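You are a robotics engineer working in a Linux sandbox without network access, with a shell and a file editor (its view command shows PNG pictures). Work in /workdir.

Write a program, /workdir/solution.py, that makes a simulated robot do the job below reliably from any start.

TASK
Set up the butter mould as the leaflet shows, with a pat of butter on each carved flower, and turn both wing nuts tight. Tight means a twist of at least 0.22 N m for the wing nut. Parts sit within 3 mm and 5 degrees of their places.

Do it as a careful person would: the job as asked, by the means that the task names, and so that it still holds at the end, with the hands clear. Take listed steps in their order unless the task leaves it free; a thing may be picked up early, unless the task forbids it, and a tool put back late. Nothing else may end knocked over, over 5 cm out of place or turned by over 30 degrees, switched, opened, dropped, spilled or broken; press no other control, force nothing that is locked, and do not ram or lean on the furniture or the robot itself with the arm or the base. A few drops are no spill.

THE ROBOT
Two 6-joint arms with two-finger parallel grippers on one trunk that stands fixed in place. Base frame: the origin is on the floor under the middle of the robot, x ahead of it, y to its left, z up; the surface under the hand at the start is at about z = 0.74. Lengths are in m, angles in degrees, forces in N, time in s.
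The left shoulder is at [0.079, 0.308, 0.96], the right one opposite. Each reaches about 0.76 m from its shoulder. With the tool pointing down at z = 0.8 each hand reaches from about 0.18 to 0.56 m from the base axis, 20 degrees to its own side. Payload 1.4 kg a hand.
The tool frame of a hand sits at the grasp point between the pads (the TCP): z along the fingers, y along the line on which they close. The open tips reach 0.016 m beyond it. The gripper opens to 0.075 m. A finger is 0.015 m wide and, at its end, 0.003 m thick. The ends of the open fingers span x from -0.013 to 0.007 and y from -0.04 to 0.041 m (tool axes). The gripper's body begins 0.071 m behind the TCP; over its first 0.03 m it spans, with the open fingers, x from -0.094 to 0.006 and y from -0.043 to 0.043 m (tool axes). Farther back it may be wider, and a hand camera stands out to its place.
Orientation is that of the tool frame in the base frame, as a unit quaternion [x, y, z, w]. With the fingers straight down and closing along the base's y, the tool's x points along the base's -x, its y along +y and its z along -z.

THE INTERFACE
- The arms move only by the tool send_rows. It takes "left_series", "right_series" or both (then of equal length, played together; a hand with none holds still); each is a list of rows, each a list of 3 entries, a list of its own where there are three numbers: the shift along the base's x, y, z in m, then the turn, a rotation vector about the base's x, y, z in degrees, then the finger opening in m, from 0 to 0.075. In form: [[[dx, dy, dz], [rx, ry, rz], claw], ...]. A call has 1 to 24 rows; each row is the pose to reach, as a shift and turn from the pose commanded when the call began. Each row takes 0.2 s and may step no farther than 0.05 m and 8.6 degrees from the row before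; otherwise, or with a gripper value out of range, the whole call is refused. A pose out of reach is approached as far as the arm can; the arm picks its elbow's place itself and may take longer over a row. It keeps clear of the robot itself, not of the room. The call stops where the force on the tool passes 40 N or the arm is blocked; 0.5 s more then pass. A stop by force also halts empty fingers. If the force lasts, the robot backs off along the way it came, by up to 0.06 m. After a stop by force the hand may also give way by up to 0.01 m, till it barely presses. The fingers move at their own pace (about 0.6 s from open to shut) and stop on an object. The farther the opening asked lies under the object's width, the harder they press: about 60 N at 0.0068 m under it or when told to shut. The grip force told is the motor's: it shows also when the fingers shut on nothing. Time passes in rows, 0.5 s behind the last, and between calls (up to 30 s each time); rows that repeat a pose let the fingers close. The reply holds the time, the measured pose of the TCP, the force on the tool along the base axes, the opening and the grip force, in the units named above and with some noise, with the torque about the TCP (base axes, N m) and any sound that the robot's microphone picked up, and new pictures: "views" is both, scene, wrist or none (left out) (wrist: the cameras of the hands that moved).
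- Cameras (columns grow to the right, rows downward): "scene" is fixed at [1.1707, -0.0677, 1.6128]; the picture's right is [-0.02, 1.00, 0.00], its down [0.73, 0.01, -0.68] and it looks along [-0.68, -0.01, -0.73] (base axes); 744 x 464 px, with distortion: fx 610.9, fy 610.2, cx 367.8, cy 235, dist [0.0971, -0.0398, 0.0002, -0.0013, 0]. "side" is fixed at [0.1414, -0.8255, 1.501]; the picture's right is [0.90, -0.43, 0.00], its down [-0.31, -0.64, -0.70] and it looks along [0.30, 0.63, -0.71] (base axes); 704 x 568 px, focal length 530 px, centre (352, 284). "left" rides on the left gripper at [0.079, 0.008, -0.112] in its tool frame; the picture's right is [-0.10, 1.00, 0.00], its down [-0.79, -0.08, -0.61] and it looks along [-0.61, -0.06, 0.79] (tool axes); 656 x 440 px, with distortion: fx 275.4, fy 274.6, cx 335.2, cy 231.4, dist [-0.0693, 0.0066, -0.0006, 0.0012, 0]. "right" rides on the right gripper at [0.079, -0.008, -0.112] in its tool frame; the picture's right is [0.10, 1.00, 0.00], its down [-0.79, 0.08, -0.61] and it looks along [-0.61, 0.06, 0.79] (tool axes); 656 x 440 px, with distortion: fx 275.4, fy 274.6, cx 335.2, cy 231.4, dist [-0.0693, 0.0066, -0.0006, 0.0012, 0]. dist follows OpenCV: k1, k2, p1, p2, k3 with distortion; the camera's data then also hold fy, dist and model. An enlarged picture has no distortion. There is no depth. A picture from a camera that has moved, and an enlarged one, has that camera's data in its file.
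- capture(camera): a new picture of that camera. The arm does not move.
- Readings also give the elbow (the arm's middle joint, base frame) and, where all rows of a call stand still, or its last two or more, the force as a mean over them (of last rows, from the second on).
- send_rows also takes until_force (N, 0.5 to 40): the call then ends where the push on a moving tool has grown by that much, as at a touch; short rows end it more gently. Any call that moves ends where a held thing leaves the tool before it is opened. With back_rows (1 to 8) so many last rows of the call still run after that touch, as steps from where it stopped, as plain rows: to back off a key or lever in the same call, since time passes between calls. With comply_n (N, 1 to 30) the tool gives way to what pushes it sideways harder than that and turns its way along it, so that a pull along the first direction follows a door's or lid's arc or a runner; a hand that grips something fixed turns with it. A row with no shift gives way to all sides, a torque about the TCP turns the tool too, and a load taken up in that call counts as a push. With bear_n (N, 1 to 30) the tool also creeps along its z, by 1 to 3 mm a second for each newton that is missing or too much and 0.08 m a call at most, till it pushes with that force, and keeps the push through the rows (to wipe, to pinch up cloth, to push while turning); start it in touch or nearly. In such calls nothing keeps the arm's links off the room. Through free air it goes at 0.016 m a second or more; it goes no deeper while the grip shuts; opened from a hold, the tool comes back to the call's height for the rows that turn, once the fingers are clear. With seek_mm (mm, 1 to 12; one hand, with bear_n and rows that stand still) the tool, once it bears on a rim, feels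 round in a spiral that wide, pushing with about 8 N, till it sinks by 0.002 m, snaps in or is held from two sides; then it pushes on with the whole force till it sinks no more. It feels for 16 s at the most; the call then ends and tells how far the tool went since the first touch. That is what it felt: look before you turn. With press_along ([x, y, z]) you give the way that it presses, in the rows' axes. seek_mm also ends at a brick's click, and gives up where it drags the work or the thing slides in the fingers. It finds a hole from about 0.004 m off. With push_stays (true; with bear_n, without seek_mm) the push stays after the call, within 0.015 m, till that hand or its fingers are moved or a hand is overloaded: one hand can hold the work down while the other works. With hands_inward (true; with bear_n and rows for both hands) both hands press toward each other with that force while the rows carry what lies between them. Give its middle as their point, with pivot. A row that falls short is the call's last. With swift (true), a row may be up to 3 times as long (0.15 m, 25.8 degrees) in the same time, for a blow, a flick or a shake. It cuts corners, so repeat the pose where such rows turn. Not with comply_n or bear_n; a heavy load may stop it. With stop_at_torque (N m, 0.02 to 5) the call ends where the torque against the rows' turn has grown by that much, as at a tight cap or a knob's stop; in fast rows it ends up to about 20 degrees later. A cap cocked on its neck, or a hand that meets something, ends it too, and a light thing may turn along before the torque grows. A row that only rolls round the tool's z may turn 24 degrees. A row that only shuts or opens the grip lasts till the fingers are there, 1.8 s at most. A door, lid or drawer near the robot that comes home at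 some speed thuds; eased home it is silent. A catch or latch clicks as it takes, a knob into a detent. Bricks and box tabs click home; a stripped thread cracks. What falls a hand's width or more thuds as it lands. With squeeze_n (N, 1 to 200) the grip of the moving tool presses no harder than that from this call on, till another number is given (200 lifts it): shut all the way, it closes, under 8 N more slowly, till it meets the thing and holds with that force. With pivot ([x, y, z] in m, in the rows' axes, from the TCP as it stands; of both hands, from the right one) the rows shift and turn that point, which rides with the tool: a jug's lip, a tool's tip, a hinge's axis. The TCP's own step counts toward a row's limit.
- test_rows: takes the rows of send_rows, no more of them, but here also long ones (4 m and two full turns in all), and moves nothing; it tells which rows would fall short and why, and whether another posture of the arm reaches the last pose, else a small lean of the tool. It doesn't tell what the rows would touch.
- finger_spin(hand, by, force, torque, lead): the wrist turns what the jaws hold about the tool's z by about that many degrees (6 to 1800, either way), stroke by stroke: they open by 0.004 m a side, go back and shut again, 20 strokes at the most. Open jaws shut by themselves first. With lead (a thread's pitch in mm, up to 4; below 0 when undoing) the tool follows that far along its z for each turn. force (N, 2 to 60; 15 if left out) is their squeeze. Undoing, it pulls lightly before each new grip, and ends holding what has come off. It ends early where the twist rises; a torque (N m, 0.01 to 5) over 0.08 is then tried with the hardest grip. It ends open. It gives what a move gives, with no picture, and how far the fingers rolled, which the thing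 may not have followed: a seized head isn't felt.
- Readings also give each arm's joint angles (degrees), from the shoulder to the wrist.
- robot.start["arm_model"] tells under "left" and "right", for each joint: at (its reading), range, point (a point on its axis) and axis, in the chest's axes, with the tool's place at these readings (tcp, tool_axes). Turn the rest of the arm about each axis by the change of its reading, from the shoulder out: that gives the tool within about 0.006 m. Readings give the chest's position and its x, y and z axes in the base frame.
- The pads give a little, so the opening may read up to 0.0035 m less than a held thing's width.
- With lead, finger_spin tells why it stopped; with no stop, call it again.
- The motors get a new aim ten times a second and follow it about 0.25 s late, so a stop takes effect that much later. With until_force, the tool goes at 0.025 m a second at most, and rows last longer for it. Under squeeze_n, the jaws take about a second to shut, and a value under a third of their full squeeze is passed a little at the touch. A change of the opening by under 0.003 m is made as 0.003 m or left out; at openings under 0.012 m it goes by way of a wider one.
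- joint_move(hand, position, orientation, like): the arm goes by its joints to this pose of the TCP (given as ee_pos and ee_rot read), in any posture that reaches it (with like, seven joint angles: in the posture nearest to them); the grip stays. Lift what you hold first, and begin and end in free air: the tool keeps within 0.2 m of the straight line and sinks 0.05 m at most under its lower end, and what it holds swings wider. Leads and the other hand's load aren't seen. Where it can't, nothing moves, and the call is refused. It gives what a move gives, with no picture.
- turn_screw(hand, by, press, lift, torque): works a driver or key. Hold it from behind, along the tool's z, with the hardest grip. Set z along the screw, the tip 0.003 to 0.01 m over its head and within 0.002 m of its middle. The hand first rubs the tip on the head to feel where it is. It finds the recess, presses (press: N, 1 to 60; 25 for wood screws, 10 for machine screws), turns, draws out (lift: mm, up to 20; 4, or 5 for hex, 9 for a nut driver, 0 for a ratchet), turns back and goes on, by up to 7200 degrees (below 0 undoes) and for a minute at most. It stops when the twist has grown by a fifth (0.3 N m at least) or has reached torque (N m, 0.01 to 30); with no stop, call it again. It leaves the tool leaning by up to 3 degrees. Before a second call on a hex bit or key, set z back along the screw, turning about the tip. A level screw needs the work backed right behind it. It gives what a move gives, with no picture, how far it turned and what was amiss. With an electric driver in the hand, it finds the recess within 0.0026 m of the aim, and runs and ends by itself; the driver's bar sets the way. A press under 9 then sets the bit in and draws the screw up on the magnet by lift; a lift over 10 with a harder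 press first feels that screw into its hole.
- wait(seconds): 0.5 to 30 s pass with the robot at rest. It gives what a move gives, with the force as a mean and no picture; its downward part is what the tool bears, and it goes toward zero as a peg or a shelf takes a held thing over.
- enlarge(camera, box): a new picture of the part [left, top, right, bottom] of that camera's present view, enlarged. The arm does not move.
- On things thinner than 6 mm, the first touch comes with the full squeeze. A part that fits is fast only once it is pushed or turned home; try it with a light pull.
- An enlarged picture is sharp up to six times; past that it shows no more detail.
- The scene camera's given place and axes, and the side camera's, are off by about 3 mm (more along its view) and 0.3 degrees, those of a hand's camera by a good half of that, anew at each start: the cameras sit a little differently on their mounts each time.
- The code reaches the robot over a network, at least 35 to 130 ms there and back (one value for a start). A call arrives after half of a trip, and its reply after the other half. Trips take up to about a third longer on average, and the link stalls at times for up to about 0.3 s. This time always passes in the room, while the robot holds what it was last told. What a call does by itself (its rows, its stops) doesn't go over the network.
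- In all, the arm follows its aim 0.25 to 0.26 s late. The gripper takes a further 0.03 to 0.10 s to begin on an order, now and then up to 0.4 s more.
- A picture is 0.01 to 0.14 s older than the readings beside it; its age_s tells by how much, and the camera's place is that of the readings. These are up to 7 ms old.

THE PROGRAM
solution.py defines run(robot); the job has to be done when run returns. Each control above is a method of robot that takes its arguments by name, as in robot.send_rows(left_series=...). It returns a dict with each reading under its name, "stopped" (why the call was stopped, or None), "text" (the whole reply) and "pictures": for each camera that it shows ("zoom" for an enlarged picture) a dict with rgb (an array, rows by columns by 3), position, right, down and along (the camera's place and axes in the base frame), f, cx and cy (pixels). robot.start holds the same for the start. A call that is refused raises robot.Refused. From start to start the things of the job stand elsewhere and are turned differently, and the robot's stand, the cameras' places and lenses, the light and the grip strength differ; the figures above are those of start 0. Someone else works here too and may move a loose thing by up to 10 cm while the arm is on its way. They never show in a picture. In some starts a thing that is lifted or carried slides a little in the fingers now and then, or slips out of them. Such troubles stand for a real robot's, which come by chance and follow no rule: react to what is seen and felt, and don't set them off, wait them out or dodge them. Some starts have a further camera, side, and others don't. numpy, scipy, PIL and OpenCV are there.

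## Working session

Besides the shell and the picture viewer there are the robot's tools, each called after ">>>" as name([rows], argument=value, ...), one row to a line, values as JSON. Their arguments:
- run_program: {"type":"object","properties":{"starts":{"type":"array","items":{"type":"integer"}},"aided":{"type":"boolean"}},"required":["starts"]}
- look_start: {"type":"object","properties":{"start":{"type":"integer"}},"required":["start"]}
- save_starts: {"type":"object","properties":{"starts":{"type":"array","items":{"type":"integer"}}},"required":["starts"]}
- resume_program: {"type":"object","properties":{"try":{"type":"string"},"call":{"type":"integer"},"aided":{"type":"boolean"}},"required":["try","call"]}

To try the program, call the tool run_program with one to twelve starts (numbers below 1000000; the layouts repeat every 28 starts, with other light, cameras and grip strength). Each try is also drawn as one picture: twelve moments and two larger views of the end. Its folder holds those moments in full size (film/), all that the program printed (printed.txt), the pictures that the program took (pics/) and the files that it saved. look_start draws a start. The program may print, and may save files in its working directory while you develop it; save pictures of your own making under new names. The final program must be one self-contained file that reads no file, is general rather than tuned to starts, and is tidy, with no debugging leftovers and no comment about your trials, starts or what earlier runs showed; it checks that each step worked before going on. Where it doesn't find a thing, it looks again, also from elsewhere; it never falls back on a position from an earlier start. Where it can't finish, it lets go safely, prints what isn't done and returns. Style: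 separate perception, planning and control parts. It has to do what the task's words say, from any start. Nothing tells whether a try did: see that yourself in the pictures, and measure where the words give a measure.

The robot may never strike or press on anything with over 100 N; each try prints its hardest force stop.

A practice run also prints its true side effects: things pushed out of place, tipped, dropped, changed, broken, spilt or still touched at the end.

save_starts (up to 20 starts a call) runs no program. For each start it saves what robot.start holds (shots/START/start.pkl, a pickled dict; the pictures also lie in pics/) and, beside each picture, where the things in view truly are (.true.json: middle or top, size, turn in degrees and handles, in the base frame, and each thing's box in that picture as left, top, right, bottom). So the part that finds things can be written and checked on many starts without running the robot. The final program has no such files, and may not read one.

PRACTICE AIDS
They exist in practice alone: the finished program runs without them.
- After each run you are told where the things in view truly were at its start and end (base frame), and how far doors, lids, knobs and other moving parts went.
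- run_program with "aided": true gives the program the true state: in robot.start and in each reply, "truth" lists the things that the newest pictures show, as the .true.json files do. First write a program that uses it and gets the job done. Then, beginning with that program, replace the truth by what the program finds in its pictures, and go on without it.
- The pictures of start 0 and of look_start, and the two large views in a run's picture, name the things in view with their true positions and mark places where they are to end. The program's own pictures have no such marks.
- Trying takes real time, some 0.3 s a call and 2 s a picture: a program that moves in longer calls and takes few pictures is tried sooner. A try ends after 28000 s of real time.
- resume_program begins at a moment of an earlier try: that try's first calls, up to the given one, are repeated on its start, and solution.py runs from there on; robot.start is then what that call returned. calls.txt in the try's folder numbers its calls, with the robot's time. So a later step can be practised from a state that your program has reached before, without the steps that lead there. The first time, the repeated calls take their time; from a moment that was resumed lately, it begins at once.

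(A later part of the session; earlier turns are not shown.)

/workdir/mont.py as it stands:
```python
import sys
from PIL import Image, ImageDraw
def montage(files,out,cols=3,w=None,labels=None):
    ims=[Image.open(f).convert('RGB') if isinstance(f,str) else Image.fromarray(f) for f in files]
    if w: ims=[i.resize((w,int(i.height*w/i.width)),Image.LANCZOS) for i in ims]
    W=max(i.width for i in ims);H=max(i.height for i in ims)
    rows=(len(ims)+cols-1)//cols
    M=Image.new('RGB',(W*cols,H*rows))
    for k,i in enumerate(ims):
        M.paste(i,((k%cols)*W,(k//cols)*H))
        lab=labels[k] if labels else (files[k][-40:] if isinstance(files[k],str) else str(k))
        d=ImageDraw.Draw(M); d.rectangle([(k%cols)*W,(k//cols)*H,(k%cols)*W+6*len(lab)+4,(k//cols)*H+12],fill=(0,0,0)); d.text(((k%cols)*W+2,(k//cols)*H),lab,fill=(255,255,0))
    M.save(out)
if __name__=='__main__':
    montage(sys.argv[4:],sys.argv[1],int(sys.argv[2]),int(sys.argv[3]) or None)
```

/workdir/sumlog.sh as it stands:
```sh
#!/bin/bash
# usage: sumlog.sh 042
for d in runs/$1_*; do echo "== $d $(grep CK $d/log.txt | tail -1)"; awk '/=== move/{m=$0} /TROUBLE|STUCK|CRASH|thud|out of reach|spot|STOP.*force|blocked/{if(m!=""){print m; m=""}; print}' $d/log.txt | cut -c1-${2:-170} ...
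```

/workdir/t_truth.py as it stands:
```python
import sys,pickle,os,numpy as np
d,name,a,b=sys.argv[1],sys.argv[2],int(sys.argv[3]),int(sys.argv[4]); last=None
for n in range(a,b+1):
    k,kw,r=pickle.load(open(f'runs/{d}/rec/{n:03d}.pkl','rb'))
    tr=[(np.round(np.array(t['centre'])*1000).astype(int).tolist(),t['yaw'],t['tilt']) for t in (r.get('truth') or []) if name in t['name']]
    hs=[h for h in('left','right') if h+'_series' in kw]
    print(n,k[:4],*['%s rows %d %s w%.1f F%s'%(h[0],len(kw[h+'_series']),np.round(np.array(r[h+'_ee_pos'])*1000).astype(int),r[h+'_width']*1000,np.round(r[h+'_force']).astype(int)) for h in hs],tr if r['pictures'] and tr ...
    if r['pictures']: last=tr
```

>>> run_program(starts=[4,13,18,15], aided=true)

```text
start 4: the program ran to its end; ended at 441 s after 211 calls; force stops 0; side effects: none; picture: runs/059_start4/film.png
truly, at the start (base frame, m): mould base middle [0.371, 0.197, 0.8], turned -176.0 degrees; long side middle [0.285, 0.645, 0.776], turned 0.0 degrees; long side middle [0.285, 0.595, 0.776], turned 0.0 degrees; cross board middle [0.285, 0.545, 0.773], turned 0.0 degrees; cross board middle [0.285, 0.495, 0.773], turned 0.0 degrees; cross board middle [0.285, 0.445, 0.773], turned 0.0 degrees; carved plate middle [0.446, 0.403, 0.746], turned -159.0 degrees; butter pat middle [0.302, -0.029, 0.762], turned 1.0 degrees; pressing block middle [0.427, 0.504, 0.756], turned -49.0 degrees; carved plate middle [0.628, -0.12, 0.746], turned 30.0 degrees; butter pat middle [0.304, -0.115, 0.762], turned 1.0 degrees; pressing block middle [0.48, 0.039, 0.756], turned 157.0 degrees; press bar middle [0.363, -0.244, 0.747], turned -23.0 degrees; wing nut middle [0.214, 0.365, 0.749], turned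 174.0 degrees; wing nut middle [0.183, 0.486, 0.749], turned 72.0 degrees; butter slate middle [0.303, -0.072, 0.744], turned -89.0 degrees
truly, at the end (base frame, m): mould base middle [0.371, 0.197, 0.8], turned -176.0 degrees; long side middle [0.285, 0.645, 0.776], turned 0.0 degrees; long side middle [0.285, 0.595, 0.776], turned 0.0 degrees; cross board middle [0.285, 0.545, 0.773], turned 0.0 degrees; cross board middle [0.285, 0.495, 0.773], turned 0.0 degrees; cross board middle [0.285, 0.445, 0.773], turned 0.0 degrees; carved plate middle [0.446, 0.403, 0.746], turned -159.0 degrees; butter pat middle [0.302, -0.029, 0.762], turned 1.0 degrees; pressing block middle [0.427, 0.504, 0.756], turned -49.0 degrees; carved plate middle [0.628, -0.12, 0.746], turned 30.0 degrees; butter pat middle [0.304, -0.115, 0.762], turned 1.0 degrees; pressing block middle [0.323, 0.337, 0.756], turned 100.0 degrees; press bar middle [0.363, -0.244, 0.747], turned -23.0 degrees; wing nut middle [0.214, 0.365, 0.749], turned 174.0 degrees; wing nut middle [0.183, 0.486, 0.749], turned 72.0 degrees; little fir middle [0.28, -0.465, 0.767], turned -90.0 degrees
calls 211 troubles 28 ['STUCK too many tries have failed'] Not done: carved plate, carved plate, long side, long side, cross board, cross board, cross board, butter pat, butter pat, pressing block, pressing bl

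start 13: the program ran to its end; ended at 375 s after 127 calls; force stops 0; side effects: none; picture: runs/059_start13/film.png
truly, at the start (base frame, m): mould base middle [0.638, 0.001, 0.8], turned -86.0 degrees; long side middle [0.495, 0.411, 0.776], turned 2.0 degrees; long side middle [0.497, 0.361, 0.776], turned 2.0 degrees; cross board middle [0.498, 0.311, 0.773], turned 2.0 degrees; cross board middle [0.5, 0.261, 0.773], turned 2.0 degrees; cross board middle [0.501, 0.211, 0.773], turned 2.0 degrees; carved plate middle [0.676, 0.315, 0.746], turned -76.0 degrees; butter pat middle [0.525, -0.252, 0.762], turned 16.0 degrees; pressing block middle [0.493, -0.06, 0.756], turned 119.0 degrees; carved plate middle [0.647, -0.474, 0.746], turned 83.0 degrees; butter pat middle [0.548, -0.335, 0.762], turned 16.0 degrees; pressing block middle [0.666, -0.337, 0.756], turned -123.0 degrees; press bar middle [0.408, -0.339, 0.747], turned -79.0 degrees; wing nut middle [0.396, 0.277, 0.749], turned 141.0 degrees; wing nut middle [0.393, -0.009, 0.749], turned -177.0 degrees; little fir middle [0.48, -0.64, 0.767], turned -90.0 degrees
truly, at the end (base frame, m): mould base middle [0.638, 0.001, 0.8], turned -86.0 degrees; long side middle [0.495, 0.411, 0.776], turned 2.0 degrees; long side middle [0.497, 0.361, 0.776], turned 2.0 degrees; cross board middle [0.498, 0.311, 0.773], turned 2.0 degrees; cross board middle [0.5, 0.261, 0.773], turned 2.0 degrees; cross board middle [0.501, 0.211, 0.773], turned 2.0 degrees; carved plate middle [0.676, 0.315, 0.746], turned -76.0 degrees; butter pat middle [0.525, -0.252, 0.762], turned 16.0 degrees; pressing block middle [0.45, -0.565, 0.756], turned -1.0 degrees; carved plate middle [0.647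, -0.474, 0.746], turned 83.0 degrees; butter pat middle [0.548, -0.335, 0.762], turned 16.0 degrees; pressing block middle [0.666, -0.337, 0.756], turned -123.0 degrees; press bar middle [0.406, -0.337, 0.757], turned -78.0 degrees; wing nut middle [0.399, 0.24, 0.751], turned 8.0 degrees; wing nut middle [0.438, -0.441, 0.749], turned 171.0 degrees; little fir middle [0.48, -0.64, 0.767], turned -90.0 degrees
calls 127 troubles 2 ['STUCK a wing nut cannot be found'] Not done: carved plate, carved plate, long side, long side, cross board, cross board, cross board, butter pat, butter pat, pressing block, pressing bl

start 18: the program ran to its end; ended at 883 s after 373 calls; force stops 0; side effects: none; picture: runs/059_start18/film.png
truly, at the start (base frame, m): mould base middle [0.512, 0.038, 0.8], turned -89.0 degrees; long side middle [0.414, 0.437, 0.776], turned 31.0 degrees; long side middle [0.44, 0.394, 0.776], turned 31.0 degrees; cross board middle [0.466, 0.351, 0.773], turned 31.0 degrees; cross board middle [0.492, 0.309, 0.773], turned 31.0 degrees; cross board middle [0.518, 0.266, 0.773], turned 31.0 degrees; carved plate middle [0.764, 0.393, 0.746], turned -94.0 degrees; butter pat middle [0.461, -0.181, 0.762], turned -6.0 degrees; pressing block middle [0.389, 0.146, 0.756], turned -139.0 degrees; carved plate middle [0.469, -0.377, 0.746], turned 41.0 degrees; butter pat middle [0.453, -0.266, 0.762], turned -6.0 degrees; pressing block middle [0.687, -0.345, 0.756], turned 83.0 degrees; press bar middle [0.351, -0.214, 0.747], turned 95.0 degrees; wing nut middle [0.372, -0.014, 0.749], turned -106.0 degrees; wing nut middle [0.685, -0.212, 0.749], turned 127.0 degrees; butter slate middle [0.457, -0.224, 0.744], turned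 -96.0 degrees
truly, at the end (base frame, m): mould base middle [0.366, 0.09, 0.8], turned -90.0 degrees; long side middle [0.395, 0.09, 0.786], turned -90.0 degrees; long side middle [0.337, 0.09, 0.786], turned -90.0 degrees; cross board middle [0.365, 0.09, 0.789], turned 0.0 degrees; cross board middle [0.365, 0.012, 0.789], turned 0.0 degrees; cross board middle [0.366, 0.168, 0.789], turned 0.0 degrees; carved plate middle [0.366, 0.129, 0.77], turned -91.0 degrees; butter pat middle [0.364, 0.049, 0.79], turned 90.0 degrees; pressing block middle [0.365, 0.052, 0.82], turned -90.0 degrees; carved plate middle [0.365, 0.051, 0.77], turned 90.0 degrees; butter pat middle [0.365, 0.131, 0.79], turned 89.0 degrees; pressing block middle [0.365, 0.129, 0.82], turned 90.0 degrees; press bar middle [0.552, 0.029, 0.747], turned 102.0 degrees; wing nut middle [0.311, 0.444, 0.751], turned 40.0 degrees; wing nut middle [0.326, -0.553, 0.751], turned 115.0 degrees; little fir middle [0.38, -0.59, 0.767], turned -90.0 degrees
calls 373 troubles 1 ['STUCK a base cannot be found'] Not done: press bar, wing nut, wing nut

start 15: the program ran to its end; ended at 462 s after 164 calls; force stops 0; side effects: none; picture: runs/059_start15/film.png
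truly, at the start (base frame, m): mould base middle [0.464, 0.136, 0.8], turned 177.0 degrees; long side middle [0.382, 0.449, 0.776], turned -18.0 degrees; long side middle [0.366, 0.401, 0.776], turned -18.0 degrees; cross board middle [0.351, 0.353, 0.773], turned -18.0 degrees; cross board middle [0.336, 0.306, 0.773], turned -18.0 degrees; cross board middle [0.321, 0.258, 0.773], turned -18.0 degrees; carved plate middle [0.726, 0.36, 0.746], turned 50.0 degrees; butter pat middle [0.384, -0.232, 0.762], turned 7.0 degrees; pressing block middle [0.594, 0.311, 0.756], turned 127.0 degrees; carved plate middle [0.567, -0.336, 0.746], turned -64.0 degrees; butter pat middle [0.394, -0.317, 0.762], turned 7.0 degrees; pressing block middle [0.495, -0.118, 0.756], turned 158.0 degrees; press bar middle [0.295, -0.221, 0.747], turned -88.0 degrees; wing nut middle [0.49, -0.044, 0.749], turned -96.0 degrees; wing nut middle [0.413, -0.116, 0.749], turned -148.0 degrees; little fir middle [0.38, -0.59, 0.767], turned -90.0 degrees
truly, at the end (base frame, m): mould base middle [0.374, 0.013, 0.8], turned -81.0 degrees; long side middle [0.517, 0.167, 0.745], turned -59.0 degrees; long side middle [0.366, 0.401, 0.776], turned -18.0 degrees; cross board middle [0.351, 0.353, 0.773], turned -18.0 degrees; cross board middle [0.336, 0.306, 0.773], turned -18.0 degrees; cross board middle [0.321, 0.258, 0.773], turned -18.0 degrees; carved plate middle [0.369, 0.051, 0.77], turned 99.0 degrees; butter pat middle [0.384, -0.232, 0.762], turned 7.0 degrees; pressing block middle [0.594, 0.311, 0.756], turned 127.0 degrees; carved plate middle [0.381, -0.025, 0.77], turned -81.0 degrees; butter pat middle [0.394, -0.317, 0.762], turned 7.0 degrees; pressing block middle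 [0.518, -0.22, 0.756], turned 179.0 degrees; press bar middle [0.295, -0.219, 0.747], turned -89.0 degrees; wing nut middle [0.486, 0.281, 0.751], turned 179.0 degrees; wing nut middle [0.358, -0.462, 0.751], turned 141.0 degrees; board stand middle [0.351, 0.353, 0.75], turned -108.0 degrees
calls 164 troubles 2 ['STUCK a long side cannot be found'] Not done: long side, long side, cross board, cross board, cross board, butter pat, butter pat, pressing block, pressing block, press bar, wing nut, wi
```

```bash
cd /workdir; ./sumlog.sh 059 210 22
```

```text
== runs/059_start13 STUCK a wing nut cannot be found
[43 133s] === move wing nut left cost 5.9 lean 34 w 46 [395.8 302.2 747.9] -> [400.0 240.0 743.9] False 
[50] TROUBLE the part has left the fingers
[53 152s] spot wing nut was [387.4 298.7 749.0] ('q 0.88 share 1.00', '[407.6 300.8 749.0]', 1, 90) [([0.41, 0.287, 0.749], 1.0, 90), ([0.513, -0.451, 0.749], 180.0, 90)]
[53 152s] === move wing nut left cost 13.2 lean 35 w 20 [407.6 300.8 749.0] -> [400.0 240.0 749.0] False rough
[58] TROUBLE the part has left the fingers
[61 172s] spot wing nut was [408.2 300.5 749.0] ('q 0.95 share 1.00', '[404.5 296.3 749.0]', 0, 90) [([0.407, 0.283, 0.749], -1.0, 90), ([0.513, -0.451, 0.749], 180.0, 90)]
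[79 214s] === move press bar right cost 3.1 lean 12 w 28 [411.3 -335.5 739.9] -> [468.5 -440.2 885.5] True 
[105 267s] spot wing nut was [429.4 -446.1 748.9] None [([0.399, 0.24, 0.751], 8.0, 0), ([0.438, -0.441, 0.749], 171.0, 90)]
[106 270s] spot wing nut was [429.4 -446.1 748.9] None [([0.399, 0.24, 0.751], 8.0, 0), ([0.438, -0.441, 0.749], 171.0, 90)]
[107 274s] spot wing nut was [429.4 -446.1 748.9] ('q 0.20 share 0.73', '[459.2 -437.7 740.0]', 1, 0) [([0.399, 0.24, 0.751], 8.0, 0), ([0.438, -0.441, 0.749], 171.0, 90)]
[108 276s] spot wing nut was [429.4 -446.1 748.9] None [([0.399, 0.24, 0.751], 8.0, 0), ([0.438, -0.441, 0.749], 171.0, 90)]
[110 281s] spot wing nut was [429.4 -446.1 748.9] ('q 0.22 share 1.00', '[342.9 -165.8 754.1]', 69, 123) [([0.399, 0.24, 0.751], 8.0, 0), ([0.438, -0.441, 0.749], 171.0, 90)]
[111 287s] spot wing nut was [429.4 -446.1 748.9] ('q 0.18 share 1.00', '[351.9 183.3 749.0]', -68, 90) [([0.399, 0.24, 0.751], 8.0, 0), ([0.438, -0.441, 0.749], 171.0, 90)]
[112 294s] spot wing nut was [429.4 -446.1 748.9] ('q 0.11 share 1.00', '[454.1 -437.9 748.9]', 100, 90) [([0.399, 0.24, 0.751], 8.0, 0), ([0.438, -0.441, 0.749], 171.0, 90)]
[113 300s] spot wing nut was [429.4 -446.1 748.9] ('q 0.22 share 1.00', '[775.7 450.2 749.0]', -180, 90) [([0.399, 0.24, 0.751], 8.0, 0), ([0.438, -0.441, 0.749], 171.0, 90)]
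[114 305s] spot wing nut was [429.4 -446.1 748.9] ('q 0.20 share 1.00', '[698.5 458.1 749.0]', 169, 90) [([0.399, 0.24, 0.751], 8.0, 0), ([0.438, -0.441, 0.749], 171.0, 90)]
[115 311s] spot wing nut was [429.4 -446.1 748.9] ('q 0.26 share 1.00', '[374.2 453.7 749.0]', 162, 90) [([0.399, 0.24, 0.751], 8.0, 0), ([0.438, -0.441, 0.749], 171.0, 90)]
[116 316s] spot wing nut was [429.4 -446.1 748.9] ('q 0.25 share 1.00', '[884.0 454.0 754.1]', 156, 123) [([0.399, 0.24, 0.751], 8.0, 0), ([0.438, -0.441, 0.749], 171.0, 90)]
[117 322s] spot wing nut was [429.4 -446.1 748.9] ('q 0.44 share 1.00', '[776.7 467.1 740.0]', 153, 0) [([0.399, 0.24, 0.751], 8.0, 0), ([0.438, -0.441, 0.749], 171.0, 90)]
[118 327s] spot wing nut was [429.4 -446.1 748.9] ('q 0.20 share 1.00', '[370.3 456.4 754.1]', 170, 123) [([0.399, 0.24, 0.751], 8.0, 0), ([0.438, -0.441, 0.749], 171.0, 90)]
[119 331s] spot wing nut was [429.4 -446.1 748.9] ('q 0.24 share 1.00', '[339.8 100.1 754.1]', 91, 123) [([0.399, 0.24, 0.751], 8.0, 0), ([0.438, -0.441, 0.749], 171.0, 90)]
[120 336s] spot wing nut was [429.4 -446.1 748.9] None [([0.399, 0.24, 0.751], 8.0, 0), ([0.438, -0.441, 0.749], 171.0, 90)]
== runs/059_start15 STUCK a long side cannot be found
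[41 130s] === move press bar left cost 4.5 lean 45 w 28 [296.9 -218.9 740.1] -> [695.6 377.6 879.4] True 
[69 195s] spot carved plate was [636.0 405.9 739.4] ('q 0.99 share 1.00', '[659.1 393.6 740.0]', 66, 0) [([0.669, 0.385, 0.746], 65.0, 0), ([0.567, -0.336, 0.746], -64.0, 0)]
[100 264s] === move carved plate right cost 0.4 lean 30 w 46 [571.9 -329.4 739.7] -> [378.9 -21.5 764.0] True 
[103] TROUBLE the carved plate is not where it should be
[106 279s] spot carved plate was [571.7 -329.4 739.7] ('q 1.00 share 1.00', '[585.8 -279.9 740.1]', 119, 0) [([0.669, 0.385, 0.746], 65.0, 0), ([0.582, -0.286, 0.746], -62.0, 0)]
[134 337s] === move long side left cost 0.1 lean 10 w 10 [373.4 452.7 747.9] -> [402.0 21.0 758.0] True 
[140] TROUBLE the part has left the fingers
[143 358s] spot long side was [448.4 161.4 740.0] ('q 0.40 share 0.94', '[390.2 15.4 757.8]', -80, 0) [([0.517, 0.167, 0.745], -59.0, 90), ([0.366, 0.401, 0.776], -18.0, 0)]
[144 362s] spot long side was [448.4 161.4 740.0] ('q 0.55 share 0.91', '[488.8 157.6 747.8]', 121, 0) [([0.517, 0.167, 0.745], -59.0, 90), ([0.366, 0.401, 0.776], -18.0, 0)]
[145 366s] spot long side was [448.4 161.4 740.0] ('q 0.18 share 1.00', '[493.6 158.9 748.0]', 122, 0) [([0.517, 0.167, 0.745], -59.0, 90), ([0.366, 0.401, 0.776], -18.0, 0)]
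[146 369s] spot long side was [448.4 161.4 740.0] ('q 0.37 share 0.95', '[390.1 13.7 758.3]', -81, 0) [([0.517, 0.167, 0.745], -59.0, 90), ([0.366, 0.401, 0.776], -18.0, 0)]
[147 373s] spot long side was [448.4 161.4 740.0] ('q 0.40 share 0.94', '[559.4 712.8 748.0]', 46, 0) [([0.517, 0.167, 0.745], -59.0, 90), ([0.366, 0.401, 0.776], -18.0, 0)]
[148 378s] spot long side was [448.4 161.4 740.0] ('q 0.59 share 0.90', '[493.1 160.3 739.5]', 121, 0) [([0.517, 0.167, 0.745], -59.0, 90), ([0.366, 0.401, 0.776], -18.0, 0)]
[149 385s] spot long side was [448.4 161.4 740.0] ('q 0.12 share 1.00', '[595.6 -595.2 748.1]', 108, 0) [([0.517, 0.167, 0.745], -59.0, 90), ([0.366, 0.401, 0.776], -18.0, 0)]
[150 390s] spot long side was [448.4 161.4 740.0] ('q 0.35 share 1.00', '[686.3 660.9 739.9]', 54, 0) [([0.517, 0.167, 0.745], -59.0, 90), ([0.366, 0.401, 0.776], -18.0, 0)]
[151 395s] spot long side was [448.4 161.4 740.0] ('q 0.40 share 0.88', '[527.6 509.1 748.0]', 1, 0) [([0.517, 0.167, 0.745], -59.0, 90), ([0.366, 0.401, 0.776], -18.0, 0)]
[152 401s] spot long side was [448.4 161.4 740.0] ('q 0.25 share 1.00', '[605.2 -591.7 748.0]', 117, 0) [([0.517, 0.167, 0.745], -59.0, 90), ([0.366, 0.401, 0.776], -18.0, 0)]
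[153 405s] spot long side was [448.4 161.4 740.0] ('q 0.26 share 0.98', '[490.8 163.6 748.0]', 122, 0) [([0.517, 0.167, 0.745], -59.0, 90), ([0.366, 0.401, 0.776], -18.0, 0)]
[154 410s] spot long side was [448.4 161.4 740.0] ('q 0.38 share 1.00', '[641.2 510.5 740.0]', 0, 1) [([0.517, 0.167, 0.745], -59.0, 90), ([0.366, 0.401, 0.776], -18.0, 0)]
[155 415s] spot long side was [448.4 161.4 740.0] ('q 0.20 share 1.00', '[235.6 406.4 747.8]', 91, 1) [([0.517, 0.167, 0.745], -59.0, 90), ([0.366, 0.401, 0.776], -18.0, 0)]
[156 419s] spot long side was [448.4 161.4 740.0] ('q 0.15 share 0.96', '[237.8 -554.7 740.1]', 91, 0) [([0.517, 0.167, 0.745], -59.0, 90), ([0.366, 0.401, 0.776], -18.0, 0)]
[157 425s] spot long side was [448.4 161.4 740.0] ('q 0.00 share 0.93', '[198.5 586.0 748.1]', 92, 0) [([0.517, 0.167, 0.745], -59.0, 90), ([0.366, 0.401, 0.776], -18.0, 0)]
== runs/059_start18 STUCK a base cannot be found
[83 222s] === move press bar left cost 5.7 lean 45 w 28 [557.1 17.2 738.8] -> [740.7 383.0 879.5] True 
[110 280s] spot carved plate was [656.7 391.4 739.9] ('q 1.00 share 1.00', '[681.2 391.4 740.0]', 86, 0) [([0.671, 0.399, 0.746], -93.0, 0), ([0.469, -0.377, 0.746], 41.0, 0)]
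[124 310s] === move press bar left cost 4.7 lean 22 w 28 [559.8 14.8 739.3] -> [646.4 390.3 879.3] True 
[149 366s] spot carved plate was [617.2 392.3 739.6] ('q 1.00 share 1.00', '[660.5 391.2 740.0]', 87, 0) [([0.65, 0.4, 0.746], -92.0, 0), ([0.366, 0.051, 0.77], 90.0, 0)]
[149 366s] === move press bar left cost 6.0 lean 22 w 28 [560.0 16.0 738.4] -> [628.1 391.9 879.6] True 
[173 420s] spot carved plate was [597.2 392.4 739.7] ('q 0.96 share 1.00', '[619.3 392.8 740.1]', 87, 0) [([0.61, 0.401, 0.746], -92.0, 0), ([0.366, 0.051, 0.77], 90.0, 0)]
[332 763s] === move press bar left cost 4.0 lean 50 w 28 [563.7 12.7 739.4] -> [373.8 83.9 837.4] True 
[346] TROUBLE the base is not where it should be
[348 800s] spot base was [372.2 82.9 740.4] None [([0.366, 0.09, 0.8], -90.0, 0)]
[349 803s] spot base was [372.3 83.2 740.4] None [([0.366, 0.09, 0.8], -90.0, 0)]
[350 807s] spot base was [372.4 83.3 740.3] None [([0.366, 0.09, 0.8], -90.0, 0)]
[351 812s] spot base was [372.5 83.3 740.3] None [([0.366, 0.09, 0.8], -90.0, 0)]
[352 817s] spot base was [372.9 83.3 740.3] None [([0.366, 0.09, 0.8], -90.0, 0)]
[353 823s] spot base was [373.0 83.2 740.3] None [([0.366, 0.09, 0.8], -90.0, 0)]
[354 826s] spot base was [373.0 83.2 740.3] None [([0.366, 0.09, 0.8], -90.0, 0)]
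[355 828s] spot base was [373.1 83.2 740.3] None [([0.366, 0.09, 0.8], -90.0, 0)]
[356 832s] spot base was [373.2 83.1 740.3] None [([0.366, 0.09, 0.8], -90.0, 0)]
[357 836s] spot base was [373.2 83.1 740.3] None [([0.366, 0.09, 0.8], -90.0, 0)]
[358 839s] spot base was [373.3 83.1 740.3] None [([0.366, 0.09, 0.8], -90.0, 0)]
[359 841s] spot base was [373.3 83.1 740.3] None [([0.366, 0.09, 0.8], -90.0, 0)]
[360 844s] spot base was [373.2 83.1 740.3] None [([0.366, 0.09, 0.8], -90.0, 0)]
[361 847s] spot base was [373.2 83.1 740.3] None [([0.366, 0.09, 0.8], -90.0, 0)]
== runs/059_start4 STUCK too many tries have failed
[20 79s] === move wing nut left cost 12.1 lean 0 w 20 [209.4 355.1 749.1] -> [400.0 320.0 749.0] False rough
[22] TROUBLE the wing nut is not where it should be
  [25] > left hand out of reach, approached as far as the arm can: row 3 (row 3: the arm would meet the robot's body; short by 0.009 m and 4.0 degrees)
[26 90s] spot wing nut was [209.3 355.7 749.1] ('q 0.98 share 0.64', '[209.0 356.3 749.0]', 173, 90) [([0.214, 0.365, 0.749], 174.0, 90), ([0.183, 0.486, 0.749], 72.0, 90)]
[26 90s] === move wing nut left cost 13.5 lean 0 w 20 [209.0 356.3 749.0] -> [420.0 320.0 749.0] False rough
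[29] TROUBLE the wing nut is not where it should be
  [32] > left hand out of reach, approached as far as the arm can: row 4 (row 4: the arm would meet the robot's body; short by 0.01 m and 4.0 degrees)
[33 103s] spot wing nut was [209.1 356.2 748.9] ('q 1.00 share 0.66', '[209.2 356.4 748.9]', 174, 90) [([0.214, 0.365, 0.749], 174.0, 90), ([0.183, 0.486, 0.749], 72.0, 90)]
[33 103s] === move wing nut left cost 15.0 lean 0 w 20 [209.2 356.4 748.9] -> [420.0 320.0 749.0] False rough
[36] TROUBLE the wing nut is not where it should be
  [39] > left hand out of reach, approached as far as the arm can: row 4 (row 4: the arm would meet the robot's body; short by 0.009 m and 3.0 degrees)
[40 115s] spot wing nut was [209.1 356.2 748.9] ('q 0.99 share 0.62', '[208.9 356.4 749.0]', 173, 90) [([0.214, 0.365, 0.749], 174.0, 90), ([0.183, 0.486, 0.749], 72.0, 90)]
[40 115s] === move wing nut left cost 16.6 lean 0 w 20 [208.9 356.4 749.0] -> [400.0 320.0 749.0] False rough
[43] TROUBLE the wing nut is not where it should be
  [46] > left hand out of reach, approached as far as the arm can: row 5 (row 5: the arm would meet the robot's body; short by 0.005 m and 3.0 degrees)
[47 128s] spot wing nut was [209.1 356.2 749.0] ('q 0.96 share 0.67', '[209.4 356.4 749.0]', 174, 90) [([0.214, 0.365, 0.749], 174.0, 90), ([0.183, 0.486, 0.749], 72.0, 90)]
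[48 132s] spot wing nut was [168.0 493.0 749.0] ('q 0.95 share 1.00', '[168.3 493.1 748.9]', 72, 90) [([0.214, 0.365, 0.749], 174.0, 90), ([0.183, 0.486, 0.749], 72.0, 90)]
[48 132s] === move wing nut left cost 18.1 lean 0 w 20 [209.1 355.6 749.1] -> [400.0 320.0 749.0] False rough
[51] TROUBLE the wing nut is not where it should be
  [54] > left hand out of reach, approached as far as the arm can: row 4 (row 4: the arm would meet the robot's body; short by 0.004 m and 1.0 degrees)
[55 145s] spot wing nut was [209.3 355.8 749.1] ('q 0.99 share 0.70', '[209.0 356.4 749.0]', 173, 90) [([0.214, 0.365, 0.749], 174.0, 90), ([0.183, 0.486, 0.749], 72.0, 90)]
[55 145s] === move wing nut left cost 19.6 lean 0 w 20 [209.0 356.4 749.0] -> [400.0 320.0 749.0] False rough
```

```bash
cd /workdir; grep -n -A32 '^\[332 ' runs/059_start18/log.txt | cut -c1-200 | head -50; ls runs/059_start18/ov | tail -32 | head -18 | tr '\n' ' '; cd runs/059_start18; python ../../mont.py /tmp/a.png 2 700 ov/343.jpg ov/344.jpg ov/346.jpg ov/348.jpg
```

```text
186:[332 763s] placed [0.3 -1.0 1.6] [0.1 -0.1 0.0]
187-    truth [0.368, 0.129, 0.82] 90.0 0 [0.804, 0.836] est [375.7 123.1 811.2] 88.6
188-CK 332 1647s real 123s cpu
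189:[332 763s] === move press bar left cost 4.0 lean 50 w 28 [563.7 12.7 739.4] -> [373.8 83.9 837.4] True 
190-[337 778s] grasp miss [-0.0 -0.6 0.3] [0.0 -0.1 -0.2]
191-[338 779s] width 27.0 28.0
192-[340 784s] look l press 0.94/50 base 0.00/0 | bad: []
193-[341 786s] align [0.6 0.3 31.5] [0.4 -0.3 -0.1]
194-[343 787s] align [0.4 0.3 26.7] [0.1 -0.2 -0.0]
195-[344 790s] down [0.5 0.3 16.6] [-0.1 -0.0 0.2] entry 23 cmd 16 F [-0.2 0.3 1.0] off [0.0 0.0 0.0] T z113 t0
196-[345 792s] look l press 0.89/38 base 0.61/18 | bad: []
197-[346 793s] look l press 0.84/41 base 0.31/66 | bad: ['base', 'long ', 'cross', 'cross']
198-[346] TROUBLE the base is not where it should be
199-CK 346 1719s real 126s cpu
200-Trouble: the base is not where it should be
201-[348 800s] spot base was [372.2 82.9 740.4] None [([0.366, 0.09, 0.8], -90.0, 0)]
202-[349 803s] spot base was [372.3 83.2 740.4] None [([0.366, 0.09, 0.8], -90.0, 0)]
203-[350 807s] spot base was [372.4 83.3 740.3] None [([0.366, 0.09, 0.8], -90.0, 0)]
204-[351 812s] spot base was [372.5 83.3 740.3] None [([0.366, 0.09, 0.8], -90.0, 0)]
205-[352 817s] spot base was [372.9 83.3 740.3] None [([0.366, 0.09, 0.8], -90.0, 0)]
206-[353 823s] spot base was [373.0 83.2 740.3] None [([0.366, 0.09, 0.8], -90.0, 0)]
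207-[354 826s] spot base was [373.0 83.2 740.3] None [([0.366, 0.09, 0.8], -90.0, 0)]
208-[355 828s] spot base was [373.1 83.2 740.3] None [([0.366, 0.09, 0.8], -90.0, 0)]
209-[356 832s] spot base was [373.2 83.1 740.3] None [([0.366, 0.09, 0.8], -90.0, 0)]
210-[357 836s] spot base was [373.2 83.1 740.3] None [([0.366, 0.09, 0.8], -90.0, 0)]
211-[358 839s] spot base was [373.3 83.1 740.3] None [([0.366, 0.09, 0.8], -90.0, 0)]
212-[359 841s] spot base was [373.3 83.1 740.3] None [([0.366, 0.09, 0.8], -90.0, 0)]
213-[360 844s] spot base was [373.2 83.1 740.3] None [([0.366, 0.09, 0.8], -90.0, 0)]
214-[361 847s] spot base was [373.2 83.1 740.3] None [([0.366, 0.09, 0.8], -90.0, 0)]
215-[362 850s] spot base was [373.1 83.1 740.3] None [([0.366, 0.09, 0.8], -90.0, 0)]
216-[363 853s] spot base was [373.1 83.1 740.3] None [([0.366, 0.09, 0.8], -90.0, 0)]
217-[364 856s] spot base was [373.1 83.1 740.3] None [([0.366, 0.09, 0.8], -90.0, 0)]
218-[365 860s] spot base was [373.0 83.2 740.3] None [([0.366, 0.09, 0.8], -90.0, 0)]
219-[366 863s] spot base was [373.0 83.2 740.3] None [([0.366, 0.09, 0.8], -90.0, 0)]
220-[367 867s] spot base was [373.0 83.2 740.3] None [([0.366, 0.09, 0.8], -90.0, 0)]
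221-[368 869s] spot base was [373.1 83.2 740.3] None [([0.366, 0.09, 0.8], -90.0, 0)]
335.jpg 336.jpg 339.jpg 340.jpg 341.jpg 342.jpg 343.jpg 344.jpg 345.jpg 346.jpg 348.jpg 349.jpg 350.jpg 351.jpg 352.jpg 353.jpg 354.jpg 355.jpg 
```

View /tmp/a.png

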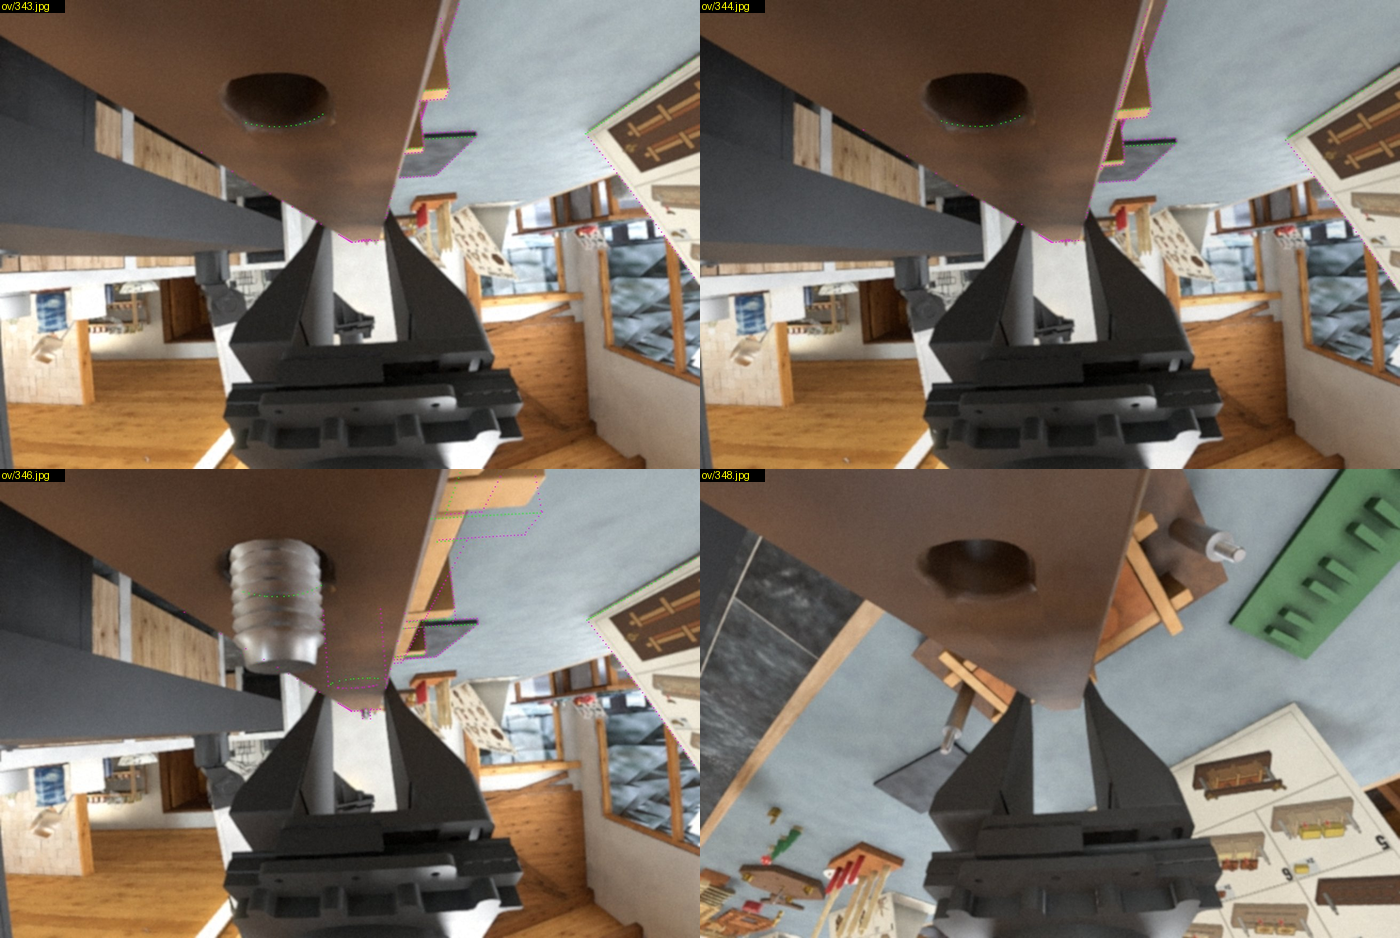

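```bash
cd /workdir; grep -A12 '^\[134 ' runs/059_start15/log.txt | cut -c1-220 | tail -12;  python t_truth.py 059_start15 'long side' 137 143; grep -A22 '^\[43 ' runs/059_start13/log.txt | cut -c1-200 | tail -22; python t_truth.py 059_start13 'nut' 47 59;  python mont.py /tmp/a.png 2 700 runs/059_start15/ov/139.jpg runs/059_start15/ov/144.jpg runs/059_start4/ov/021.jpg runs/059_start4/ov/022.jpg; grep -A12 '^\[20 ' runs/059_start4/log.txt | cut -c1-220 | tail -12
```

```text
[137 345s] grasp miss [0.8 -0.8 0.5] [-0.2 -0.0 -0.2]
[138 347s] width 9.3 10.0
  [140] STOP stopped in row 13 (left hand): the held thing left the tool; the commanded pose is now the measured one
  [140] > stopped in row 13 (left hand): the held thing left the tool; the commanded pose is now the measured one
[140] TROUBLE the part has left the fingers
CK 140 679s real 64s cpu
Trouble: the part has left the fingers
[143 358s] spot long side was [448.4 161.4 740.0] ('q 0.40 share 0.94', '[390.2 15.4 757.8]', -80, 0) [([0.517, 0.167, 0.745], -59.0, 90), ([0.366, 0.401, 0.776], -18.0, 0)]
[144 362s] spot long side was [448.4 161.4 740.0] ('q 0.55 share 0.91', '[488.8 157.6 747.8]', 121, 0) [([0.517, 0.167, 0.745], -59.0, 90), ([0.366, 0.401, 0.776], -18.0, 0)]
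[145 366s] spot long side was [448.4 161.4 740.0] ('q 0.18 share 1.00', '[493.6 158.9 748.0]', 122, 0) [([0.517, 0.167, 0.745], -59.0, 90), ([0.366, 0.401, 0.776], -18.0, 0)]
[146 369s] spot long side was [448.4 161.4 740.0] ('q 0.37 share 0.95', '[390.1 13.7 758.3]', -81, 0) [([0.517, 0.167, 0.745], -59.0, 90), ([0.366, 0.401, 0.776], -18.0, 0)]
[147 373s] spot long side was [448.4 161.4 740.0] ('q 0.40 share 0.94', '[559.4 712.8 748.0]', 46, 0) [([0.517, 0.167, 0.745], -59.0, 90), ([0.366, 0.401, 0.776], -18.0, 0)]
137 send l rows 6 [401 446 801] w27.0 F[1 1 0] [([382, 449, 776], -18.0, 0), ([366, 401, 776], -18.0, 0)]
138 send l rows 1 [401 446 800] w9.3 F[1 0 1] 
139 send l rows 5 [398 444 826] w9.3 F[ 0  0 -1] [([378, 447, 802], -18.0, 1), ([366, 401, 776], -18.0, 0)]
140 send l rows 20 [463 135 907] w0.0 F[-1  0  0] [([517, 167, 745], -59.0, 90), ([366, 401, 776], -18.0, 0)]
141 send l rows 2 [462 134 906] w12.0 F[1 0 0] 
142 send l rows 7 [462 133 945] w12.0 F[-2  1 -1] 
143 send l rows 8 [428 162 910] w74.9 F[0 0 0] 
[47 140s] grasp miss [1.2 -3.1 2.3] [-0.0 -0.3 -0.3]
[48 143s] width 44.3 46.0
  [50] STOP stopped in row 5 (left hand): the held thing left the tool; the commanded pose is now the measured one
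  [50] > stopped in row 5 (left hand): the held thing left the tool; the commanded pose is now the measured one
[50] TROUBLE the part has left the fingers
CK 50 297s real 47s cpu
Trouble: the part has left the fingers
[53 152s] spot wing nut was [387.4 298.7 749.0] ('q 0.88 share 1.00', '[407.6 300.8 749.0]', 1, 90) [([0.41, 0.287, 0.749], 1.0, 90), ([0.513, -0.451, 0.749], 180.0, 90)]
CK 53 306s real 48s cpu
[53 152s] === move wing nut left cost 13.2 lean 35 w 20 [407.6 300.8 749.0] -> [400.0 240.0 749.0] False rough
[54 156s] look l wing  0.96/69 | bad: ['carve']
[55 158s] look l wing  0.98/68 | bad: ['carve']
[56 160s] grasp miss [-0.3 0.8 -0.5] [-0.1 0.1 0.1]
[57 165s] width 15.6 20.0
[58] TROUBLE the part has left the fingers
CK 58 331s real 50s cpu
Trouble: the part has left the fingers
[61 172s] spot wing nut was [408.2 300.5 749.0] ('q 0.95 share 1.00', '[404.5 296.3 749.0]', 0, 90) [([0.407, 0.283, 0.749], -1.0, 90), ([0.513, -0.451, 0.749], 180.0, 90)]
CK 61 338s real 51s cpu
[61 172s] === move wing nut left cost 14.5 lean 20 w 20 [404.5 296.3 749.0] -> [400.0 240.0 749.0] False rough
[64 179s] grasp miss [-3.1 -0.3 -0.1] [-0.0 0.5 -0.1]
[65 185s] width 14.5 20.0
47 send l rows 2 [390 272 760] w63.0 F[ 0 -3  2] 
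48 send l rows 1 [390 274 759] w44.3 F[-1  0  2] 
49 send l rows 5 [392 271 788] w44.3 F[ 0  0 -1] [([395, 289, 777], -19.0, 90), ([513, -451, 749], 180.0, 90)]
50 send l rows 17 [389 272 792] w24.0 F[-3  1  1] [([410, 287, 749], 1.0, 90), ([513, -451, 749], 180.0, 90)]
51 send l rows 2 [390 271 793] w36.0 F[1 0 0] 
52 send l rows 7 [393 270 834] w36.0 F[ 0 -1 -1] 
53 send l rows 13 [367 287 909] w75.0 F[-2  0 -1] 
54 send l rows 6 [406 288 819] w51.0 F[-1  1  0] 
55 send l rows 4 [406 288 787] w51.0 F[0 0 0] 
56 send l rows 6 [406 287 761] w51.0 F[-1  1  5] 
57 send l rows 1 [408 288 761] w15.6 F[-1  0  2] 
58 send l rows 5 [408 287 790] w0.0 F[-2  1  0] [([407, 283, 749], -1.0, 90), ([513, -451, 749], 180.0, 90)]
59 send l rows 2 [408 288 790] w12.0 F[ 1 -1  0] 
[21 83s] look l wing  0.56/64 | bad: ['wing ', 'wing ']
[22 85s] look l wing  0.58/64 | bad: ['wing ', 'wing ']
[22] TROUBLE the wing nut is not where it should be
CK 22 167s real 38s cpu
Trouble: the wing nut is not where it should be
  [25] > left hand out of reach, approached as far as the arm can: row 3 (row 3: the arm would meet the robot's body; short by 0.009 m and 4.0 degrees)
[26 90s] spot wing nut was [209.3 355.7 749.1] ('q 0.98 share 0.64', '[209.0 356.3 749.0]', 173, 90) [([0.214, 0.365, 0.749], 174.0, 90), ([0.183, 0.486, 0.749], 72.0, 90)]
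CK 26 177s real 39s cpu
[26 90s] === move wing nut left cost 13.5 lean 0 w 20 [209.0 356.3 749.0] -> [420.0 320.0 749.0] False rough
[27 94s] look l wing  0.71/75 | bad: ['wing ']
[28 96s] look l wing  0.00/81 | bad: ['wing ', 'wing ', 'board']
[29 97s] look l wing  0.07/73 | bad: ['wing ', 'wing ', 'board']
```

View /tmp/a.png

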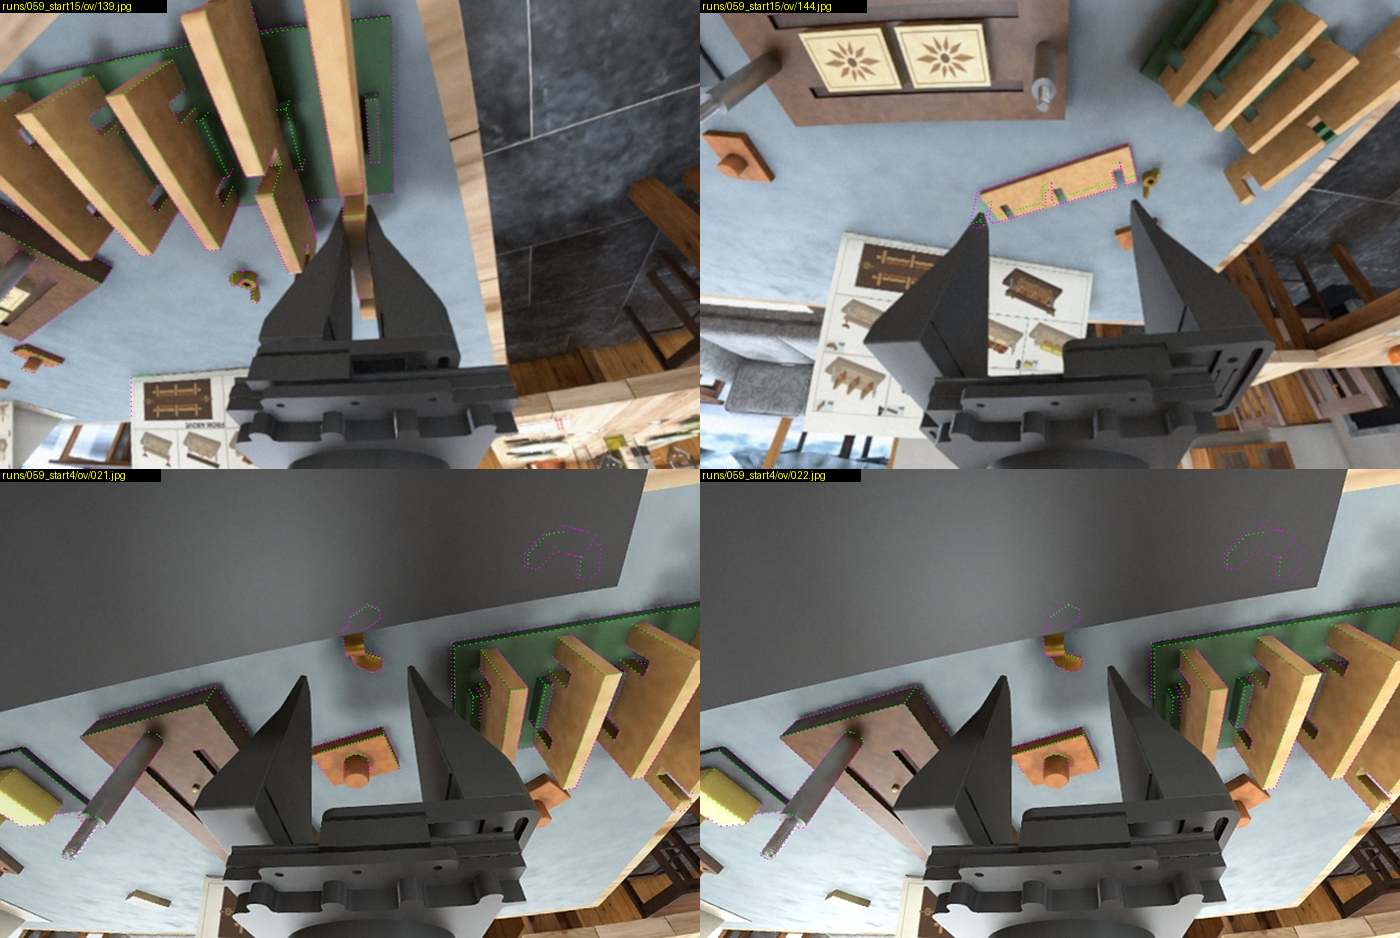

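```bash
cd /workdir; for d in runs/*; do f=$d/log.txt; [ -f $f ] || f=$d/printed.txt; [ -f $f ] || continue; n=$(grep -c '=== move' $f); [ $n -gt 2 ] || continue; echo "$d moves $n: $(awk '/=== move/{m=$5" "$6" "$NF} /TROUBLE.*(left the|not where)/{printf "%s %s (%s); ", $1, $NF, m}' $f | cut -c1-260)"; done
```

```text
runs/008_start3 moves 5: 
runs/010_start3 moves 3: 
runs/011_start3 moves 4: 
runs/014_start3 moves 7: 
runs/021_start3 moves 5: 
runs/035_start15 moves 11: [27] one (wing nut False); [34] was (wing nut False); [41] was (wing nut False); [48] was (wing nut False); [55] was (wing nut False); [62] was (wing nut False); [69] was (wing nut False); [76] was (wing nut False); [83] was (wing nut False); 
runs/035_start2 moves 17: [72] was (carved plate True); [82] was (carved plate True); 
runs/039_start0 moves 24: [299] one (press bar True); 
runs/039_start11 moves 18: [513] one (wing nut True); [549] one (wing nut True); [617] one (wing nut True); 
runs/039_start17 moves 18: 
runs/039_start5 moves 41: [36] one (wing nut False); [43] one (wing nut False); [57] be (wing nut False); [74] one (wing nut False); [84] one (wing nut False); [88] be (wing nut False); [109] be (wing nut False); 
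runs/042_start13 moves 22: [50] fingers (wing nut rough); [76] fingers (wing nut rough); [90] be (wing nut False); [95] be (wing nut False); 
runs/042_start16 moves 17: [67] be (wing nut False); 
runs/042_start18 moves 13: [95] fingers (wing nut rough); 
runs/042_start4 moves 16: [23] be (wing nut rough); [48] be (wing nut rough); 
runs/053_start18 moves 3: 
runs/059_start13 moves 8: [50] fingers (wing nut False); [58] fingers (wing nut rough); 
runs/059_start15 moves 8: [103] be (carved plate True); [140] fingers (long side True); 
runs/059_start18 moves 21: [346] be (press bar True); 
runs/059_start4 moves 29: [22] be (wing nut rough); [29] be (wing nut rough); [36] be (wing nut rough); [43] be (wing nut rough); [51] be (wing nut rough); [58] be (wing nut rough); [65] be (wing nut rough); [73] be (wing nut rough); [79] be (wing nut rough); [86] be (wing nut rough); 
```

```bash
cd /workdir; for f in runs/04[2-9]*/log.txt runs/05*/log.txt; do awk -v f=$f '/=== move/{if(on&&s~/width/)print substr(f,6,12),s; on=($0~/wing.*rough/); s=$1" "$7" lean "$11} on&&/grasp miss/{s=s" "$5" "$6" "$7} on&&/width/{s=s" width "$4} on&&/TROUBLE/{s=s" T:"$NF} on&&/tilt/{s=s" tilt "$4}' $f; done; cd runs/059_start13; python ../../mont.py /tmp/a.png 2 700 ov/056.jpg ov/064.jpg ov/066.jpg ov/049.jpg; sed -n 1,289p ../../src/vision.py | grep -n '^def \|^class \|    def '
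```

```text
042_start13/ [43 left lean 35 [-0.4 0.1 -0.3] width 16.3 T:fingers
042_start13/ [53 left lean 35 [-0.9 -1.1 -0.5] width 16.1 tilt 90.95
042_start13/ [62 left lean 35 [0.5 -0.0 0.2] width 15.2 tilt 91.6
042_start13/ [71 left lean 35 [0.1 0.0 0.3] width 16.0 T:fingers
042_start18/ [45 right lean 20 [1.0 0.5 -0.6] width 13.3 tilt 91.68
042_start18/ [54 right lean 20 [0.6 -0.2 0.0] width 13.3 tilt 89.81
042_start18/ [63 right lean 20 [0.1 -0.2 -0.1] width 14.4 tilt 93.31
042_start18/ [72 right lean 20 [0.4 0.1 -0.2] width 13.3 tilt 90.99
042_start18/ [81 right lean 20 [1.6 -1.4 0.2] width 12.9 tilt 92.1
042_start18/ [90 right lean 20 [0.5 -1.3 -0.1] width 15.2 T:fingers
042_start18/ [98 right lean 35 [-0.5 -0.2 0.3] width 13.3 tilt 93.47 width 15.5 width 15.5
042_start4/l [21 left lean 0 T:be width 0.0 width 0.0 T:be width 0.0 width 0.0 T:one width 0.0 width 0.0 T:one
059_start13/ [53 left lean 35 [-0.3 0.8 -0.5] width 15.6 T:fingers
059_start13/ [61 left lean 20 [-3.1 -0.3 -0.1] width 14.5 tilt 92.99
4:class View:
7:    def __init__(self, picture):
18:    def project(self, pts):
31:    def rays(self, pixels):
36:    def on_level(self, pixels, z):
40:    def inside(self, pixels, margin=0):
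43:    def colours(self, pixels, image=None):
53:class Body:
54:    def __init__(self, shape, where):
58:def hand_bodies(tool, opening):
62:def hidden(eye, pts, bodies, grow=0.0):
87:def edge_points(view, body, spacing):
123:def visible_edges(view, body, scene, hands=(), spacing=5.0):
145:def find_edges(view, e, reach):
162:def pull_rows(view, pts, normal, pivot):
170:def match(offset, strength, shifted, blur):
178:class Mover:
181:    def __init__(self, thing, pivot):
186:    def set(self, state):
191:def spread(shifts_mm, turns_deg, rot=np.eye(3)):
198:def edge_maps(view, radius):
217:def search(views, bodies, mover, cov, scene=(), hands=(), tries=1500):
252:def fit(views, bodies, movers, cov, scene=(), hands=(), blurs=(3.0, 1.6, 1.0), spacing=5.0):
281:def support(view, body, scene=(), hands=()):
```

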